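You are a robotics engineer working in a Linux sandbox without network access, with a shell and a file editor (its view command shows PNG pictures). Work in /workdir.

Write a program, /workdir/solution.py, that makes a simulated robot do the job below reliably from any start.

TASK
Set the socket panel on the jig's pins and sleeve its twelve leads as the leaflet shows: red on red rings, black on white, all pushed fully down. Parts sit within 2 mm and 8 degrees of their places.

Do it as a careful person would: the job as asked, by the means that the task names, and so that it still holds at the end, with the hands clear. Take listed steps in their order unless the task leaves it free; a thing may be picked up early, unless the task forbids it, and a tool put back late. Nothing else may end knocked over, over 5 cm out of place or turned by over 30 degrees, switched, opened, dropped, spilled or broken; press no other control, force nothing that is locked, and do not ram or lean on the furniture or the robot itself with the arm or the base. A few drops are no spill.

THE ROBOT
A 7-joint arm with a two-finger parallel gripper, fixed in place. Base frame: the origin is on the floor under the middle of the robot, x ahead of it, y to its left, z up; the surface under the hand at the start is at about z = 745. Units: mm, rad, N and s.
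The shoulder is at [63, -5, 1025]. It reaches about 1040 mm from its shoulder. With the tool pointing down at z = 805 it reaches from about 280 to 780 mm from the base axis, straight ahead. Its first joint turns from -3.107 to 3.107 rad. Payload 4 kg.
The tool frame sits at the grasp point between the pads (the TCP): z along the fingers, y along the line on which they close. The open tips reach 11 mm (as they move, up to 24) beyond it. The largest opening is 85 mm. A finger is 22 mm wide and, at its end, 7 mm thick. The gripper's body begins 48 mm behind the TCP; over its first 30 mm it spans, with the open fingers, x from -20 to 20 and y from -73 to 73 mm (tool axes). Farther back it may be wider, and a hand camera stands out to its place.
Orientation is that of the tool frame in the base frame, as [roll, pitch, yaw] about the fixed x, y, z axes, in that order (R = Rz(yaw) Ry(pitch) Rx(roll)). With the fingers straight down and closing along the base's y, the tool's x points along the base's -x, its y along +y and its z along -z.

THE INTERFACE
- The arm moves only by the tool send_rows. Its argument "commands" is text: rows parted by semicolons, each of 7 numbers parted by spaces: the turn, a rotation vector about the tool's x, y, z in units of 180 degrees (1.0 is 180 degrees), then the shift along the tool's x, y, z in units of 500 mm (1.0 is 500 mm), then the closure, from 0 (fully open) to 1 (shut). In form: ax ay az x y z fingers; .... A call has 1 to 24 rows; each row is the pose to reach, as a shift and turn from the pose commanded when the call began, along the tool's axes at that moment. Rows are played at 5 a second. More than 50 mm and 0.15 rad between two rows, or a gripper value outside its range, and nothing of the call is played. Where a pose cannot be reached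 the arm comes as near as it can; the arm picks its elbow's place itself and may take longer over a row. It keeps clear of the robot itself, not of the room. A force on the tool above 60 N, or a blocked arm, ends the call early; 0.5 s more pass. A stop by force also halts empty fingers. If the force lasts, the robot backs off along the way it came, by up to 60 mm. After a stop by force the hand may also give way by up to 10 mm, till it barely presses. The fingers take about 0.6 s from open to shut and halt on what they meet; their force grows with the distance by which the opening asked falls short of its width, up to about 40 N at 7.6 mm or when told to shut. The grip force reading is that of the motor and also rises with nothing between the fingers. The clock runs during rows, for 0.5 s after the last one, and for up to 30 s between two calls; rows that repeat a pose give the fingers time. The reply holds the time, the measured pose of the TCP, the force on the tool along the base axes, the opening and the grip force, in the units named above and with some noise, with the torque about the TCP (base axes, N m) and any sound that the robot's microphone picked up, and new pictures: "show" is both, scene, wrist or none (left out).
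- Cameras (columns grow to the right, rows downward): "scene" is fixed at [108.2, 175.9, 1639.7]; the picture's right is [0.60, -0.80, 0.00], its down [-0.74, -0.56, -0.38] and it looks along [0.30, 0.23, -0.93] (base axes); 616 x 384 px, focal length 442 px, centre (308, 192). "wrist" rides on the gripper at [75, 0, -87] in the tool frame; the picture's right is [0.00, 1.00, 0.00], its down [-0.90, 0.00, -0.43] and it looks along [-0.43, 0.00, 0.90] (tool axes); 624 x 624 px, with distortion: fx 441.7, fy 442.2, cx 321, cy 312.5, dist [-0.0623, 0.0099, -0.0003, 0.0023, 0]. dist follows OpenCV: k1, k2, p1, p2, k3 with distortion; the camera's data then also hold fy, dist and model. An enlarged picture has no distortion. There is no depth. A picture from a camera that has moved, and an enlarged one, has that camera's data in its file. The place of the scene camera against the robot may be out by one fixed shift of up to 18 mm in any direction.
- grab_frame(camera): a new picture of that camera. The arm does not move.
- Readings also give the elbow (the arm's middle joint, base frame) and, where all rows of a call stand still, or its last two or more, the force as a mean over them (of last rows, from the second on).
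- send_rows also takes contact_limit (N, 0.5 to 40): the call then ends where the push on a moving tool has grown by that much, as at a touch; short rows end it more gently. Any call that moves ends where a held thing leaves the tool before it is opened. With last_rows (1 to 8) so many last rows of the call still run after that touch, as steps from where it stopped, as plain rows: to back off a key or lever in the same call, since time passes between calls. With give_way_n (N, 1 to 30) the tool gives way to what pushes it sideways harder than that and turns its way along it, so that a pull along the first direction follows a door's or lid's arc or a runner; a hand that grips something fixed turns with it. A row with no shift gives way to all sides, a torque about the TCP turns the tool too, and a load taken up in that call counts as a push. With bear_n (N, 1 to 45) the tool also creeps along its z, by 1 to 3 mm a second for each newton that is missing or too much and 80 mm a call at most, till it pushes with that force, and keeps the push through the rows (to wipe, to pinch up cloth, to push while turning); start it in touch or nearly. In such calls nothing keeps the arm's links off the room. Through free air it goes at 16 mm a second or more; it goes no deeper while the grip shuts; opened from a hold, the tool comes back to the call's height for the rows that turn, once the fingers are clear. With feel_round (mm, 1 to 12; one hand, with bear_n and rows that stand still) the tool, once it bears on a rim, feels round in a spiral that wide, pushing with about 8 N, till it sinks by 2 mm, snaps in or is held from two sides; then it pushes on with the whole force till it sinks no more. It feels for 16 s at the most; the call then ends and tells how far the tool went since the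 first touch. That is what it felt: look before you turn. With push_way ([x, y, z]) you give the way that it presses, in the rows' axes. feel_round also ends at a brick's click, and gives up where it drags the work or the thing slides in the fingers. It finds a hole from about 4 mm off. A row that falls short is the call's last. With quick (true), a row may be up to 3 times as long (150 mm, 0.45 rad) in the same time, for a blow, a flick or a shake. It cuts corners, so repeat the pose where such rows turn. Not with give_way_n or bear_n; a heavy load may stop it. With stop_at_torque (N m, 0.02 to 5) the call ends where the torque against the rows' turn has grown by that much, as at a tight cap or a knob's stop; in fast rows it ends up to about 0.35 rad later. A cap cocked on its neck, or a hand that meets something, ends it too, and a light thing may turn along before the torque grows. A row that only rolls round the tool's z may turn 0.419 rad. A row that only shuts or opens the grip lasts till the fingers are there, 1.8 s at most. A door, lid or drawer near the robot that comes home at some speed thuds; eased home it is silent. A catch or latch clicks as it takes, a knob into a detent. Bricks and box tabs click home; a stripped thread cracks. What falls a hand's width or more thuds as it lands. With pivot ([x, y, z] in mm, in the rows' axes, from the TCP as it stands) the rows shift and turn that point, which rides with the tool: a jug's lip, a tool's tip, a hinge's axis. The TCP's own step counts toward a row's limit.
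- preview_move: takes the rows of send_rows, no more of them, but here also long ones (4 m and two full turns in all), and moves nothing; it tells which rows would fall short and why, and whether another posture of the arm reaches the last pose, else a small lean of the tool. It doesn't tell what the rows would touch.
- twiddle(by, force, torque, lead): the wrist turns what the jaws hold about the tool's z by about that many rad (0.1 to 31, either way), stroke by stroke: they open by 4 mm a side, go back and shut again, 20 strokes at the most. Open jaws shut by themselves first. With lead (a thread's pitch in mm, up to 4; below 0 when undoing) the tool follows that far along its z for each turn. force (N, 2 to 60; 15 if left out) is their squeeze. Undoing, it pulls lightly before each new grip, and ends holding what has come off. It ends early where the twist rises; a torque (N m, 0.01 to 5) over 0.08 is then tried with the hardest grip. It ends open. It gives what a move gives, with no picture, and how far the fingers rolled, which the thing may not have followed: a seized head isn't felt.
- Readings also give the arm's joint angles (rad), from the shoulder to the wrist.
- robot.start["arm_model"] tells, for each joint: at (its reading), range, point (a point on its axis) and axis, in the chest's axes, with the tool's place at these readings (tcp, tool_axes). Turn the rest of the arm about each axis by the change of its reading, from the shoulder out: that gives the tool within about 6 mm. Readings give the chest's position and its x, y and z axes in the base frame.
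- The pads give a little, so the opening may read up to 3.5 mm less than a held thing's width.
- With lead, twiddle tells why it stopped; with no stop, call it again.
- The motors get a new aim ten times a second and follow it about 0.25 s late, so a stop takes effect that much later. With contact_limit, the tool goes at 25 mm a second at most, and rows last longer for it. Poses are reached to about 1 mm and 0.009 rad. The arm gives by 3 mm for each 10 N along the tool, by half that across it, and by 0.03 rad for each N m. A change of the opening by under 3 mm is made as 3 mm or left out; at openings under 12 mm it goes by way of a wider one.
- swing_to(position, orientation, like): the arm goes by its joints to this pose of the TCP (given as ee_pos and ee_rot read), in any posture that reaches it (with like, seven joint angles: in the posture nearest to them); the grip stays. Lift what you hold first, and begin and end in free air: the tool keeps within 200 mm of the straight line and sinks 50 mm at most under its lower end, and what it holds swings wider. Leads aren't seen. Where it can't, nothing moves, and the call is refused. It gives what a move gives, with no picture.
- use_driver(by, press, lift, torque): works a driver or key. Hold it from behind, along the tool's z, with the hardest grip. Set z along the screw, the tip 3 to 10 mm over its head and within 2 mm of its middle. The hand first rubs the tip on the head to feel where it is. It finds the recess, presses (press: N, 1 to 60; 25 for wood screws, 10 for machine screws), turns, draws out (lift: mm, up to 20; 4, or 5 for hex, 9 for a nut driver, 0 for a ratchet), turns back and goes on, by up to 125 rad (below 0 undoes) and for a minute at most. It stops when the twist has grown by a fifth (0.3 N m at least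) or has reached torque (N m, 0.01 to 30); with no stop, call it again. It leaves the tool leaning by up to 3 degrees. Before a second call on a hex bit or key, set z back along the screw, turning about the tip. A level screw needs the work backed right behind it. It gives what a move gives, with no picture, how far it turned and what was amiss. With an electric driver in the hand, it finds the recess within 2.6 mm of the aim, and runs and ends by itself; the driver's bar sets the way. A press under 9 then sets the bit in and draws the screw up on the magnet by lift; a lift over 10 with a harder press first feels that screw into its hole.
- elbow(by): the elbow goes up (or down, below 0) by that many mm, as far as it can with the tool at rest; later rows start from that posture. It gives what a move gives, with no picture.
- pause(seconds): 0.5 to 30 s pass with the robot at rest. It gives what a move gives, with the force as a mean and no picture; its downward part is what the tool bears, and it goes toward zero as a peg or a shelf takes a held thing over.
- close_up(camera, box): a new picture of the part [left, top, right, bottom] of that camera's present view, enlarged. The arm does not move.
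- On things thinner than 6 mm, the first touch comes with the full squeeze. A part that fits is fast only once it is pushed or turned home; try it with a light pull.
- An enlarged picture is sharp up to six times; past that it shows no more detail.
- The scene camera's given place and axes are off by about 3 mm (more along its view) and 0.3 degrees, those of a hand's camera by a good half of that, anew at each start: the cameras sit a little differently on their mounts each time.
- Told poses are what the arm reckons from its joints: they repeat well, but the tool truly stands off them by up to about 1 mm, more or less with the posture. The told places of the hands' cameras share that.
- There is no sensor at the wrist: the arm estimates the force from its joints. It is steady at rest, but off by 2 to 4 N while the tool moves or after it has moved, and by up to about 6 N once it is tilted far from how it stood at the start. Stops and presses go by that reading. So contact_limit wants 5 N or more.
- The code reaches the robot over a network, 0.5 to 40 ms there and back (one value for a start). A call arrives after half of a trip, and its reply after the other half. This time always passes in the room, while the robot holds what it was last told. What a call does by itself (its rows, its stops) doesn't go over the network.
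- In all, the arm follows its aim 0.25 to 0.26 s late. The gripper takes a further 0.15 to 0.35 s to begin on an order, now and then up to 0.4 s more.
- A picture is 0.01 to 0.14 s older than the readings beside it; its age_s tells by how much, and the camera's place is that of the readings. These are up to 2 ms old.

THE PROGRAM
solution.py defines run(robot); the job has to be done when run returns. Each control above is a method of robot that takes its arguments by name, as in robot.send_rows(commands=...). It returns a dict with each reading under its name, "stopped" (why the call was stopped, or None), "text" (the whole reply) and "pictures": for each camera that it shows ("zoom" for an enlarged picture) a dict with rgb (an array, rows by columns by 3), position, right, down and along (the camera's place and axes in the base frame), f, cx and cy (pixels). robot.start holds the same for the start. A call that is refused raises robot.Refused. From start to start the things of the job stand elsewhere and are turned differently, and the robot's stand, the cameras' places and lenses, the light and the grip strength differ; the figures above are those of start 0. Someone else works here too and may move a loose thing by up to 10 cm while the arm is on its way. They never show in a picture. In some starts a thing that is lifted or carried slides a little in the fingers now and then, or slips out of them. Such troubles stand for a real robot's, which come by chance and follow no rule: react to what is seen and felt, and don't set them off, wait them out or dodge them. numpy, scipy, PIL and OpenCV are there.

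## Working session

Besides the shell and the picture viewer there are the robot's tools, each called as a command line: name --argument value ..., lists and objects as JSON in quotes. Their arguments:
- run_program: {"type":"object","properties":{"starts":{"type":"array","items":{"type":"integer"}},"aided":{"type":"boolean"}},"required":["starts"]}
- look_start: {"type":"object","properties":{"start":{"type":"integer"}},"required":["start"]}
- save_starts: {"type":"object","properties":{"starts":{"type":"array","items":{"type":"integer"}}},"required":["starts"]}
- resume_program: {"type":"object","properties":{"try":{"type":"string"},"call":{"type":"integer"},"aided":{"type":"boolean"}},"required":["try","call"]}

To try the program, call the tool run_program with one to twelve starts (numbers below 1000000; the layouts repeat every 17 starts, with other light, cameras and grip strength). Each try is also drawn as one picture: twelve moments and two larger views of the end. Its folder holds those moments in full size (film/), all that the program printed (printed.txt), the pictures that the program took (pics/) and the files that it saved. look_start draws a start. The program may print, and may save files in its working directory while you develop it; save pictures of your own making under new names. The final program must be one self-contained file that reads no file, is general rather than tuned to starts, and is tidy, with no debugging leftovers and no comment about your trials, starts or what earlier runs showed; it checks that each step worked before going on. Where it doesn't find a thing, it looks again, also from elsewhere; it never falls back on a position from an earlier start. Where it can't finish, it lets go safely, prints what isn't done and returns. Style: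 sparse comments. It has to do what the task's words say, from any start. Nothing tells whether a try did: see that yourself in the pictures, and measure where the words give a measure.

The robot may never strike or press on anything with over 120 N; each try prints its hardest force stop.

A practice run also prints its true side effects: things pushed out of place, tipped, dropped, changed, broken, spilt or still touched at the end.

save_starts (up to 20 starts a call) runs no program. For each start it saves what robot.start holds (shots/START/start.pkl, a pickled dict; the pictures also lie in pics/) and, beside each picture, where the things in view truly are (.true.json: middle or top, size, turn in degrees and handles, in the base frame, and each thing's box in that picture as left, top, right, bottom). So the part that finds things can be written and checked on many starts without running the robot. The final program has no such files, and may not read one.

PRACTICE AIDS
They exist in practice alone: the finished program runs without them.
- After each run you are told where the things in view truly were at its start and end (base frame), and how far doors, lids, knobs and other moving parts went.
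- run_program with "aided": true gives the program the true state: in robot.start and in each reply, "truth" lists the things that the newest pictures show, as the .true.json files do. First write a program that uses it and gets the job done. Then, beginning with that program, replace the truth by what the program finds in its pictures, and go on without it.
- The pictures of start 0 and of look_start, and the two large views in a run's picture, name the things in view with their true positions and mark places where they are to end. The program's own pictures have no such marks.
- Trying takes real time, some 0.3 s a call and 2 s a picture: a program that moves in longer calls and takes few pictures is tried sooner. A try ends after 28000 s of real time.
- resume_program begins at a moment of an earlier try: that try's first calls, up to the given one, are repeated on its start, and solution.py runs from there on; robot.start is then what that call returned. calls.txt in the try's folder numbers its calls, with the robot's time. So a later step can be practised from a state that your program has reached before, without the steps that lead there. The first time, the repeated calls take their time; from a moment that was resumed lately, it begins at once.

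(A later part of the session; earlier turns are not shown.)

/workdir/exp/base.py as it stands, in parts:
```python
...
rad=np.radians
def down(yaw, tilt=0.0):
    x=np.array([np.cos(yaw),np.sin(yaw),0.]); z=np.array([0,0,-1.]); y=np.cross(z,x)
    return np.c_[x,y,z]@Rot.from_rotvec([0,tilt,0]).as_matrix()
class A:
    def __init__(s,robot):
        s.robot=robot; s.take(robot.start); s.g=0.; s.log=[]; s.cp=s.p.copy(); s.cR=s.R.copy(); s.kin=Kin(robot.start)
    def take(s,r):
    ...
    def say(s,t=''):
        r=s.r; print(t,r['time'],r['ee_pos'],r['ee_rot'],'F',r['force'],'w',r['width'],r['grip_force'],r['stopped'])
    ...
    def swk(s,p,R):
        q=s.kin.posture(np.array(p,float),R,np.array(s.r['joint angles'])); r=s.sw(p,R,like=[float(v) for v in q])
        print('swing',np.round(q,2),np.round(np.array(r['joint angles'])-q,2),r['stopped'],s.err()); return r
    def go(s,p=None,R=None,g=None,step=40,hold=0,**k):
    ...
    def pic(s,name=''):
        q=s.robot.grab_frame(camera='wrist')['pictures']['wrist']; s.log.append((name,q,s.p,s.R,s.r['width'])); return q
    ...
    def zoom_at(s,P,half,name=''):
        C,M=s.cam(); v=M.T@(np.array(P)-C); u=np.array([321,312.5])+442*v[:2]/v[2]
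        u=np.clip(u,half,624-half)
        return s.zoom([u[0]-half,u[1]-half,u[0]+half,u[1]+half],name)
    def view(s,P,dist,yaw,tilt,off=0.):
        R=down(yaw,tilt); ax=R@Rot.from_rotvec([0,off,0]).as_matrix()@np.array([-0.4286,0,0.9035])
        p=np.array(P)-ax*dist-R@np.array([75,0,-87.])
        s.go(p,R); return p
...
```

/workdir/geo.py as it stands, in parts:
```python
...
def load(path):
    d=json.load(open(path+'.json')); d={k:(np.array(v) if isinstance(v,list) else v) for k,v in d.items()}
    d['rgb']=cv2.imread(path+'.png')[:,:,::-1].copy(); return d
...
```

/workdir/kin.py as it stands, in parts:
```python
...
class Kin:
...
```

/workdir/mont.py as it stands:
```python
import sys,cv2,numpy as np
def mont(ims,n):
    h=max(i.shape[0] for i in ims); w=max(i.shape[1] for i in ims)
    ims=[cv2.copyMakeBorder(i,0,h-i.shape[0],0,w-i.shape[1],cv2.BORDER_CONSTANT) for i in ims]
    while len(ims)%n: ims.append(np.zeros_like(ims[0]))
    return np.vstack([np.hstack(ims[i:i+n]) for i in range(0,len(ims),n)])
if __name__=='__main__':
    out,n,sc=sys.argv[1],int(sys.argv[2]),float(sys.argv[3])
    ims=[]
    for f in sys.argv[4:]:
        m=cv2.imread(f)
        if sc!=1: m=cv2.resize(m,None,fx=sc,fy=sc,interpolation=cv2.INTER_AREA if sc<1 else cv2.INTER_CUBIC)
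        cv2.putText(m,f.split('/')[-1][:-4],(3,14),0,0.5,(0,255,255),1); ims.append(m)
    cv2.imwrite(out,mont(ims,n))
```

resume_program --try "runs/012_start0" --call 44

```text
start 0: the program ran to its end; ended at 105 s after 24 calls; force stops 0; side effects: none; picture: runs/013_start0/film.png
truly, at the start (base frame, mm): twelve-up socket panel middle [390.0, 318.0, 763.0], turned -44.0 degrees; long black sleeve middle [447.0, 572.0, 749.0], turned 55.0 degrees; long black sleeve middle [442.0, 500.0, 748.0], turned 141.0 degrees; long black sleeve middle [586.0, 421.0, 749.0], turned -177.0 degrees; long black sleeve middle [530.0, 227.0, 749.0], turned -176.0 degrees; long black sleeve middle [297.0, 412.0, 749.0], turned 163.0 degrees; long black sleeve middle [235.0, 464.0, 749.0], turned 23.0 degrees; long black sleeve middle [527.0, 492.0, 749.0], turned 68.0 degrees; long black sleeve middle [519.0, 330.0, 761.0], turned -120.0 degrees; long red sleeve middle [458.0, 494.0, 748.0], turned 78.0 degrees; long red sleeve middle [624.0, 281.0, 748.0], turned -48.0 degrees; long red sleeve middle [465.0, 180.0, 749.0], turned -177.0 degrees; long red sleeve middle [452.0, 338.0, 749.0], turned 109.0 degrees; leaflet middle [602.0, 598.0, 878.0], turned -45.0 degrees
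truly, at the end (base frame, mm): twelve-up socket panel middle [390.0, 317.0, 763.0], turned -43.0 degrees; long black sleeve middle [447.0, 572.0, 749.0], turned 55.0 degrees; long black sleeve middle [442.0, 500.0, 748.0], turned 141.0 degrees; long black sleeve middle [390.0, 298.0, 768.0], turned 136.0 degrees; long black sleeve middle [297.0, 412.0, 749.0], turned 163.0 degrees; long black sleeve middle [235.0, 464.0, 749.0], turned 23.0 degrees; long black sleeve middle [527.0, 492.0, 749.0], turned 68.0 degrees; long black sleeve middle [519.0, 330.0, 761.0], turned -120.0 degrees; long red sleeve middle [458.0, 494.0, 748.0], turned 78.0 degrees; long red sleeve middle [464.0, 180.0, 748.0], turned -178.0 degrees; long red sleeve middle [452.0, 338.0, 749.0], turned 109.0 degrees; leaflet middle [602.0, 598.0, 878.0], turned -45.0 degrees
 78.4 [390.1, 298.5, 820.5] [-3.138, -0.002, -0.783] F [-0.2, -0.1, 0.8] w 4.0 0.1 None
5 81.3 [390.1, 298.7, 801.8] [-3.138, -0.002, -0.783] F [-0.3, 0.1, 2.0] w 4.0 0.1 stopped in row 8: the force on the tool changed by as much as was asked; the commanded pose now lies on the row's line, as far along as the tool got
778.0
10 84.6 [389.7, 299.1, 801.7] [-3.14, -0.002, -0.783] F [0.7, -0.4, 1.9] w 4.0 0.3 stopped in row 10: the force on the tool changed by as much as was asked; the commanded pose now lies on the row's line, as far along as the tool got
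777.9000000000001
20 88.5 [390.6, 300.0, 803.5] [-3.134, -0.004, -0.785] F [0.2, -1.2, 5.2] w 0.0 8.9 stopped in row 13: the force on the tool changed by as much as was asked; the commanded pose now lies on the row's line, as far along as the tool got
779.7
30 93.0 [390.5, 299.4, 803.3] [-3.137, -0.007, -0.785] F [-0.3, 0.4, 4.3] w 0.0 8.7 stopped in row 16: the force on the tool changed by as much as was asked; the commanded pose now lies on the row's line, as far along as the tool got
779.5
802 777.9000000000001 [0.3, 0.2, 3.7]
801 777.8000000000001 [-0.2, -0.5, 6.5]
800 777.7 [-0.3, -0.5, 8.3]
799 777.7 [-0.5, -0.8, 10.4]
798 777.7 [-0.5, -0.8, 10.3]
797 777.6 [-0.9, -1.1, 12.3]
796 777.5 [-1.3, -1.1, 14.5]
795 777.5 [-1.9, -1.5, 16.7]
```

```bash
cd /workdir; P=runs/013_start0/pics; F=($(ls $P/*.png | grep -v 000_)); python3 mont.py v/a.png 2 0.8 ${F[@]: -2}
```

```text
(no output)
```

View /workdir/v/a.png

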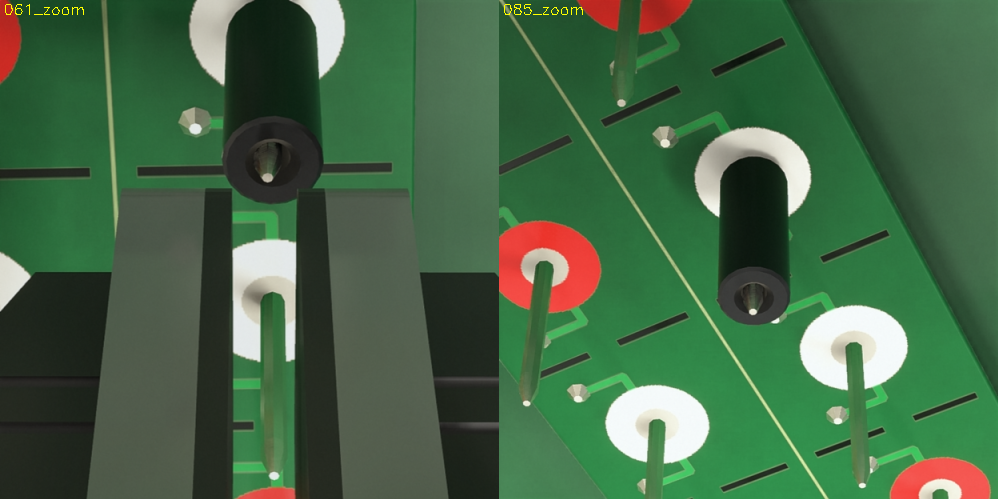

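```bash
cd /workdir; cat > exp/e8.py <<'EOF'
def run(robot):
    a=A(robot); a.g=0.84
    P=np.array([389.9,298.4,770.])
    def side():
        a.go([a.cp[0],a.cp[1],850]); a.view(P,170,rad(-45),rad(-35),off=rad(10)); a.zoom_at(P,52); a.go(a.cp+[0,0,30])
    side()
    R=down(rad(-45)); a.go([P[0],P[1],820],R,hold=2)
    a.go([P[0],P[1],788],step=10); a.go(g=1,hold=3); a.say('grip')
    z0=a.cp[2]
    for dz in (2,4,6,8,10,12,14,16):
        r=a.go([P[0],P[1],z0-dz],hold=2); print(dz,round(a.p[2]-23.8,1),r['force'],r['width'],r['stopped'],[k for k in r if 'sound' in k or 'hear' in k])
    a.go([P[0],P[1],z0]); a.go(g=0.84,hold=3); a.go([P[0],P[1],830]); side()
    a.go([P[0],P[1],820],R,hold=2)
    a.go([P[0],P[1],788],step=10); a.go(g=1,hold=3); a.say('grip')
    for dz in (2,4,6):
        r=a.go([P[0],P[1],z0+dz],hold=2); print(-dz,round(a.p[2]-23.8,1),r['force'],r['width'],r['stopped'])
    print(r['text']); a.pic()
    a.go(g=0.84,hold=3); a.go([P[0],P[1],850]); side()
    a.kin=Kin(pickle.loads(K0))
    a.go([P[0],P[1],950]); a.swk([450,450,950],down(rad(45),rad(70))); a.pic(); a.zoom_at([555,555,810],70); a.zoom_at([650,460,810],70)
EOF
python3 -c "
import pickle
s=pickle.load(open('shots/0/start.pkl','rb'));print('K0=',pickle.dumps({k:s[k] for k in ('arm_model','chest position','chest axes')}))" > exp/k0.py
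cat kin.py exp/k0.py exp/base.py exp/e8.py | sed 's/; s.kin=Kin(robot.start)//' > solution.py
```

```text
(no output)
```

resume_program --try "runs/012_start0" --call 44

```text
start 0: the program ran to its end; ended at 124 s after 40 calls; force stops 0; side effects: none; picture: runs/014_start0/film.png
truly, at the start (base frame, mm): twelve-up socket panel middle [390.0, 318.0, 763.0], turned -44.0 degrees; long black sleeve middle [447.0, 572.0, 749.0], turned 55.0 degrees; long black sleeve middle [442.0, 500.0, 748.0], turned 141.0 degrees; long black sleeve middle [586.0, 421.0, 749.0], turned -177.0 degrees; long black sleeve middle [530.0, 227.0, 749.0], turned -176.0 degrees; long black sleeve middle [297.0, 412.0, 749.0], turned 163.0 degrees; long black sleeve middle [235.0, 464.0, 749.0], turned 23.0 degrees; long black sleeve middle [527.0, 492.0, 749.0], turned 68.0 degrees; long black sleeve middle [519.0, 330.0, 761.0], turned -120.0 degrees; long red sleeve middle [458.0, 494.0, 748.0], turned 78.0 degrees; long red sleeve middle [624.0, 281.0, 748.0], turned -48.0 degrees; long red sleeve middle [465.0, 180.0, 749.0], turned -177.0 degrees; long red sleeve middle [452.0, 338.0, 749.0], turned 109.0 degrees; leaflet middle [602.0, 598.0, 878.0], turned -45.0 degrees
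truly, at the end (base frame, mm): twelve-up socket panel middle [390.0, 318.0, 763.0], turned -44.0 degrees; long black sleeve middle [297.0, 412.0, 749.0], turned 163.0 degrees; long black sleeve middle [235.0, 464.0, 749.0], turned 23.0 degrees; long black sleeve middle [527.0, 492.0, 749.0], turned 68.0 degrees; long black sleeve middle [519.0, 330.0, 761.0], turned -120.0 degrees; long red sleeve middle [458.0, 494.0, 748.0], turned 78.0 degrees; long red sleeve middle [452.0, 338.0, 749.0], turned 109.0 degrees; leaflet middle [602.0, 598.0, 878.0], turned -45.0 degrees
grip 83.8 [390.6, 298.7, 788.7] [3.142, 0.0, -0.784] F [0.1, -1.2, 1.5] w 7.2 40.3 None
2 764.9 [-0.5, -1.9, 5.6] 7.2 None []
4 764.8 [-0.4, -2.1, 9.4] 7.2 None []
6 764.8 [-1.2, -3.0, 13.7] 7.2 None []
8 764.7 [-2.0, -3.8, 17.9] 7.2 None []
10 764.7 [-2.7, -4.6, 21.9] 7.2 None []
12 764.6 [-3.5, -5.5, 26.2] 7.2 None []
14 762.1 [-3.4, -4.7, 24.9] 6.8 None []
16 761.0 [-3.4, -4.7, 26.8] 6.8 None []
grip 104.4 [389.8, 298.7, 788.4] [3.142, 0.0, -0.784] F [0.8, -0.3, 1.6] w 6.8 39.7 None
-2 766.8 [-0.1, -0.7, 0.7] 6.8 None
-4 768.6 [0.4, 0.0, 0.0] 6.8 None
-6 770.6 [0.1, -0.5, -0.4] 6.8 None
time: 107.8
ee_pos: [389.7, 298.7, 794.4]
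ee_rot: [3.142, 0.0, -0.784]
force: [0.1, -0.5, -0.4]
mean force: [0.11, -0.65, -0.28]
moment: [0.16, -0.13, -0.16]
width: 6.8
grip_force: 39.3
joint angles: [0.49, 0.7, -0.363, 1.836, 0.375, 0.674, -1.855]
elbow: [300.0, 121.8, 1347.9]
joints allow a turn about the tool's z of: [2.618, -5.585]
chest position: [-0.0, -0.1, 1024.8]
chest axes: [[1.0, 0.0, 0.0], [0.0, 1.0, 0.0], [0.0, 0.0, 1.0]]
swing [ 0.53  0.7  -0.53  2.33  2.84  1.11 -2.74] [-0.04  0.03 -0.07 -0.02 -0.02  0.01  0.06] None (array([0.4, 0.1, 0.4]), array([-0.3 ,  0.  , -0.19]))
```

```bash
cd /workdir; P=runs/014_start0/pics; F=($(ls $P/*zoom.png | grep -v 000_)); python3 mont.py v/a.png 3 0.9 ${F[@]: -5}
```

```text
(no output)
```

View /workdir/v/a.png

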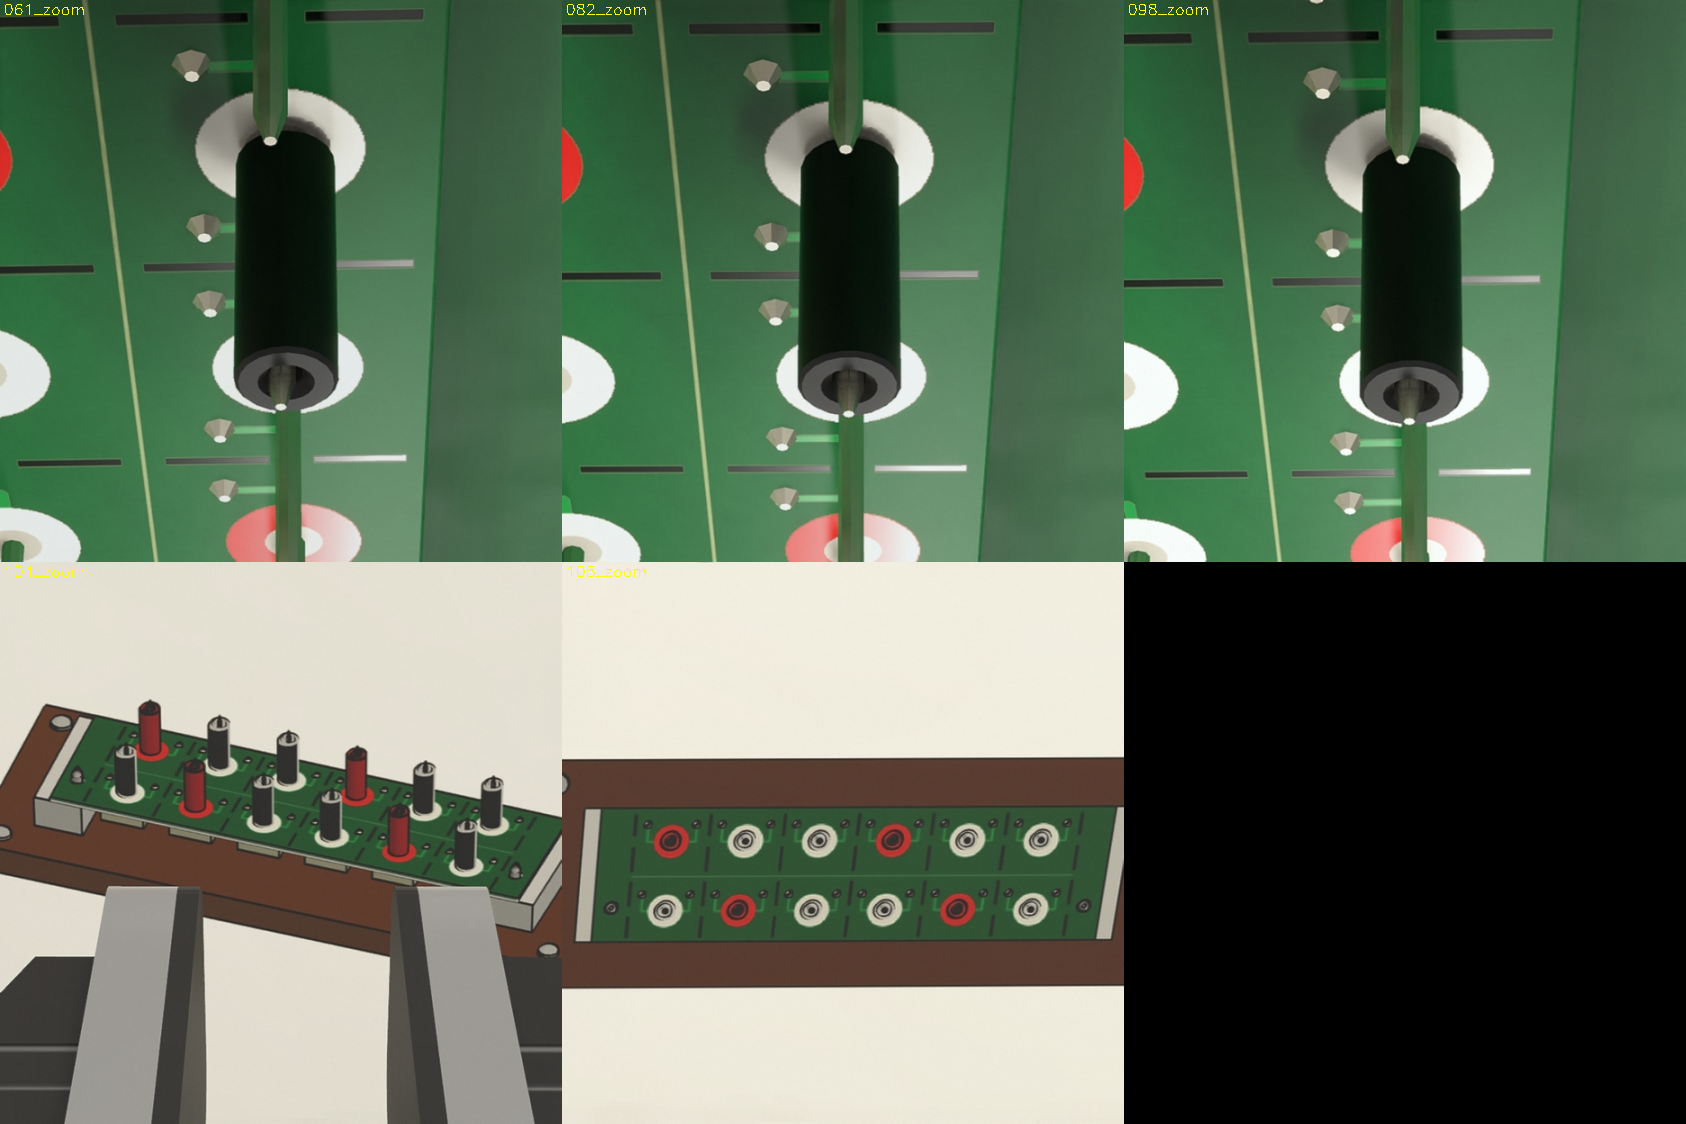

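```bash
cd /workdir; cat > exp/e8.py <<'EOF'
def run(robot):
    a=A(robot); a.g=1
    P=np.array([389.9,298.4,770.]); e=np.array([np.cos(rad(-44)),np.sin(rad(-44)),0]); n=np.array([-e[1],e[0],0]); C=np.array([390,317.6,0])
    def touch(Q,nm,z=800):
        a.go([Q[0],Q[1],815]); a.go([Q[0],Q[1],z]); a.go([Q[0],Q[1],765],step=2,contact_limit=5); print(nm,round(a.p[2]-23.8,2),a.r['force']); a.go([Q[0],Q[1],815])
    R=down(rad(46)); a.go([P[0],P[1],850]); a.go([P[0],P[1],850],R,hold=2)
    touch(C+e*105,'table',780); touch(C+e*85+n*10,'board end',790)
    R=down(rad(-44)); a.go([P[0],P[1],850],R,g=0.97,hold=4)
    a.go(g=1,hold=3)
    touch(C-e*(65+11+2.5)+n*13,'beside lead',790)
    a.go(g=0.7,hold=3); Q=P+n*(a.r['width']/2-1.5); 
    a.go([Q[0],Q[1],830]); a.go([Q[0],Q[1],803],step=5); a.say()
    for z in range(800,776,-3):
        r=a.go([Q[0],Q[1],z],hold=2); print(z,round(a.p[2]-23.2,1),r['force'],r['width'],r['stopped'],[l for l in r['text'].split('\n') if 'sound' in l or 'hear' in l or 'click' in l])
        if r['force'][2]>45: break
    a.go([Q[0],Q[1],850]); a.view(P,170,rad(-45),rad(-35),off=rad(10)); a.zoom_at(P,52); a.go(a.cp+[0,0,60])
    a.go([350,350,900],down(rad(90))); a.view(P-[0,0,8],170,rad(110),rad(-48),off=rad(0)); a.say(); a.zoom_at(P-[0,0,8],52)
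EOF
cat kin.py exp/k0.py exp/base.py exp/e8.py | sed 's/; s.kin=Kin(robot.start)//' > solution.py
```

```text
(no output)
```

resume_program --try "runs/012_start0" --call 44

```text
start 0: the program ran to its end; ended at 124 s after 34 calls; force stops 0; side effects: none; picture: runs/015_start0/film.png
truly, at the start (base frame, mm): twelve-up socket panel middle [390.0, 318.0, 763.0], turned -44.0 degrees; long black sleeve middle [447.0, 572.0, 749.0], turned 55.0 degrees; long black sleeve middle [442.0, 500.0, 748.0], turned 141.0 degrees; long black sleeve middle [586.0, 421.0, 749.0], turned -177.0 degrees; long black sleeve middle [530.0, 227.0, 749.0], turned -176.0 degrees; long black sleeve middle [297.0, 412.0, 749.0], turned 163.0 degrees; long black sleeve middle [235.0, 464.0, 749.0], turned 23.0 degrees; long black sleeve middle [527.0, 492.0, 749.0], turned 68.0 degrees; long black sleeve middle [519.0, 330.0, 761.0], turned -120.0 degrees; long red sleeve middle [458.0, 494.0, 748.0], turned 78.0 degrees; long red sleeve middle [624.0, 281.0, 748.0], turned -48.0 degrees; long red sleeve middle [465.0, 180.0, 749.0], turned -177.0 degrees; long red sleeve middle [452.0, 338.0, 749.0], turned 109.0 degrees; leaflet middle [602.0, 598.0, 878.0], turned -45.0 degrees
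truly, at the end (base frame, mm): twelve-up socket panel middle [390.0, 317.0, 763.0], turned -44.0 degrees; long black sleeve middle [390.0, 298.0, 768.0], turned 132.0 degrees; long black sleeve middle [297.0, 412.0, 749.0], turned 163.0 degrees; long black sleeve middle [235.0, 464.0, 749.0], turned 23.0 degrees; long black sleeve middle [519.0, 330.0, 761.0], turned -120.0 degrees; long red sleeve middle [464.0, 180.0, 748.0], turned -178.0 degrees; long red sleeve middle [452.0, 338.0, 749.0], turned 109.0 degrees; leaflet middle [602.0, 598.0, 878.0], turned -45.0 degrees
table 744.9 [0.7, -0.5, 0.9]
board end 756.6 [0.0, -0.1, 2.1]
beside lead 756.3 [0.4, -1.5, 1.7]
 104.2 [397.6, 307.9, 803.3] [-3.14, -0.002, -0.77] F [0.6, -0.8, 2.9] w 25.9 0.0 None
800 779.6 [0.4, -0.4, 6.4] 25.9 None []
797 780.2 [-0.8, -2.3, 14.1] 22.0 None []
794 780.1 [-1.5, -2.9, 18.1] 22.3 None []
791 780.0 [-2.6, -4.1, 24.0] 22.9 None []
788 780.0 [-2.6, -4.2, 29.5] 22.9 None []
785 779.9 [-3.5, -5.1, 35.8] 23.2 None []
782 779.9 [-4.1, -6.4, 41.6] 23.6 None []
779 779.8 [-5.2, -7.6, 47.4] 23.9 None []
 124.4 [373.2, 343.8, 808.1] [3.135, 0.841, 1.915] F [-4.1, 2.5, 2.2] w 25.6 0.0 None
```

```bash
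cd /workdir; P=runs/015_start0/pics; F=($(ls $P/*zoom.png | grep -v 000_)); python3 mont.py v/a.png 2 0.9 ${F[@]: -2}
```

```text
(no output)
```

View /workdir/v/a.png

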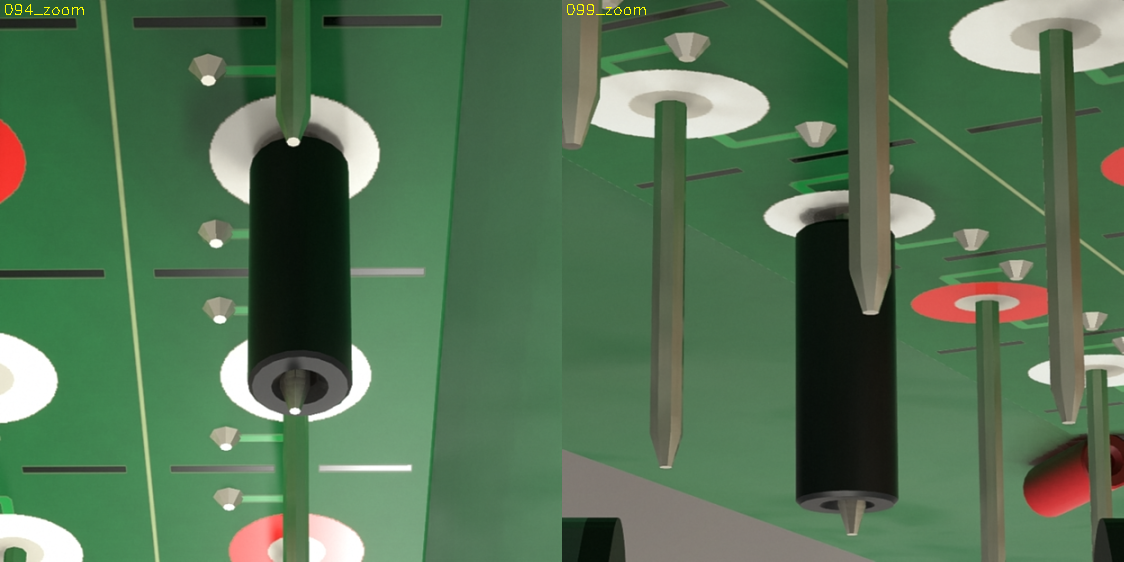

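```bash
cd /workdir; cat > exp/e8.py <<'EOF'
def run(robot):
    a=A(robot); a.g=1
    P=np.array([389.9,298.4,770.]); e=np.array([np.cos(rad(-44)),np.sin(rad(-44)),0]); n=np.array([-e[1],e[0],0]); C=np.array([390,317.6,0])
    R=down(rad(-44)); a.go([P[0],P[1],850]); a.go([P[0],P[1],850],R,hold=2)
    # collar on a bare lead
    Q=P+e*26
    a.go(g=0.85,hold=2); a.go([Q[0],Q[1],800],step=10); a.go(g=1-3/85,hold=4); a.say(); a.go([Q[0],Q[1],775],step=2,contact_limit=5); print('collar',a.p[2]-23.8,a.r['width']); a.go(g=0.85,hold=2); a.go([Q[0],Q[1],830]); a.go(g=1,hold=3)
    Q=P+e*12.6
    a.go([Q[0],Q[1],830]); a.go([Q[0],Q[1],803],step=5); a.say()
    for z in range(800,770,-3):
        r=a.go([Q[0],Q[1],z],hold=2); print(z,round(a.p[2]-23.8,1),round((a.p-P)@e,1),r['force'],r['width'],r['stopped'],[l for l in r['text'].split('\n') if 'sound' in l or 'hear' in l or 'click' in l])
        if r['force'][2]>46: break
    a.go([Q[0],Q[1],850]); a.view(P,170,rad(-45),rad(-35),off=rad(10)); a.zoom_at(P,52); a.go(a.cp+[0,0,60])
    a.kin=Kin(pickle.loads(K0))
    a.go([P[0],P[1],950],g=0); a.swk([470,470,900],down(rad(45),rad(70))); a.pic(); a.zoom_at([555,555,810],52); a.zoom_at([590,520,810],52)
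EOF
cat kin.py exp/k0.py exp/base.py exp/e8.py | sed 's/; s.kin=Kin(robot.start)//' > solution.py
```

```text
(no output)
```

resume_program --try "runs/012_start0" --call 44

```text
start 0: the program ran to its end; ended at 115 s after 29 calls; force stops 0; side effects: none; picture: runs/016_start0/film.png
truly, at the start (base frame, mm): twelve-up socket panel middle [390.0, 318.0, 763.0], turned -44.0 degrees; long black sleeve middle [447.0, 572.0, 749.0], turned 55.0 degrees; long black sleeve middle [442.0, 500.0, 748.0], turned 141.0 degrees; long black sleeve middle [586.0, 421.0, 749.0], turned -177.0 degrees; long black sleeve middle [530.0, 227.0, 749.0], turned -176.0 degrees; long black sleeve middle [297.0, 412.0, 749.0], turned 163.0 degrees; long black sleeve middle [235.0, 464.0, 749.0], turned 23.0 degrees; long black sleeve middle [527.0, 492.0, 749.0], turned 68.0 degrees; long black sleeve middle [519.0, 330.0, 761.0], turned -120.0 degrees; long red sleeve middle [458.0, 494.0, 748.0], turned 78.0 degrees; long red sleeve middle [624.0, 281.0, 748.0], turned -48.0 degrees; long red sleeve middle [465.0, 180.0, 749.0], turned -177.0 degrees; long red sleeve middle [452.0, 338.0, 749.0], turned 109.0 degrees; leaflet middle [602.0, 598.0, 878.0], turned -45.0 degrees
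truly, at the end (base frame, mm): twelve-up socket panel middle [388.0, 316.0, 763.0], turned -44.0 degrees; long black sleeve middle [447.0, 572.0, 749.0], turned 55.0 degrees; long black sleeve middle [442.0, 500.0, 748.0], turned 141.0 degrees; long black sleeve middle [297.0, 412.0, 749.0], turned 163.0 degrees; long black sleeve middle [235.0, 464.0, 749.0], turned 23.0 degrees; long black sleeve middle [527.0, 492.0, 749.0], turned 68.0 degrees; long black sleeve middle [519.0, 330.0, 761.0], turned -120.0 degrees; long red sleeve middle [458.0, 494.0, 748.0], turned 78.0 degrees; long red sleeve middle [452.0, 338.0, 749.0], turned 109.0 degrees; leaflet middle [602.0, 598.0, 878.0], turned -45.0 degrees
 82.8 [408.4, 280.3, 800.5] [-3.138, -0.004, -0.771] F [0.4, -0.3, 0.9] w 2.0 0.1 None
collar 775.8000000000001 2.0
 90.5 [398.9, 289.7, 802.7] [3.138, -0.002, -0.77] F [0.5, 0.1, -0.2] w 0.0 32.4 None
800 777.6 12.7 [1.4, 0.1, 2.6] 0.0 None []
797 777.4 12.9 [0.9, -0.7, 8.4] 0.0 None []
794 777.2 13.0 [0.4, -1.4, 14.3] 0.0 None []
791 776.9 13.0 [-0.8, -3.1, 20.8] 0.0 None []
788 776.7 13.0 [-1.9, -4.3, 26.8] 0.0 None []
785 776.0 13.1 [-2.4, -5.3, 30.9] 0.0 None ['heard: snap']
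782 776.0 13.1 [-3.5, -6.5, 37.6] 0.0 None []
779 775.9 13.0 [-3.5, -7.1, 43.5] 0.0 None []
776 775.9 13.1 [-4.4, -7.7, 47.1] 0.0 None []
swing [ 0.3   1.04 -0.89  2.24  2.84  1.28 -2.37] [-0.01  0.05 -0.03 -0.02  0.    0.02  0.05] None (array([ 0. , -0.1, -0.2]), array([-0.15, -0.01, -0.27]))
```

```bash
cd /workdir; P=runs/016_start0/pics; F=($(ls $P/*zoom.png | grep -v 000_)); python3 mont.py v/a.png 3 1 ${F[@]: -3}
```

```text
(no output)
```

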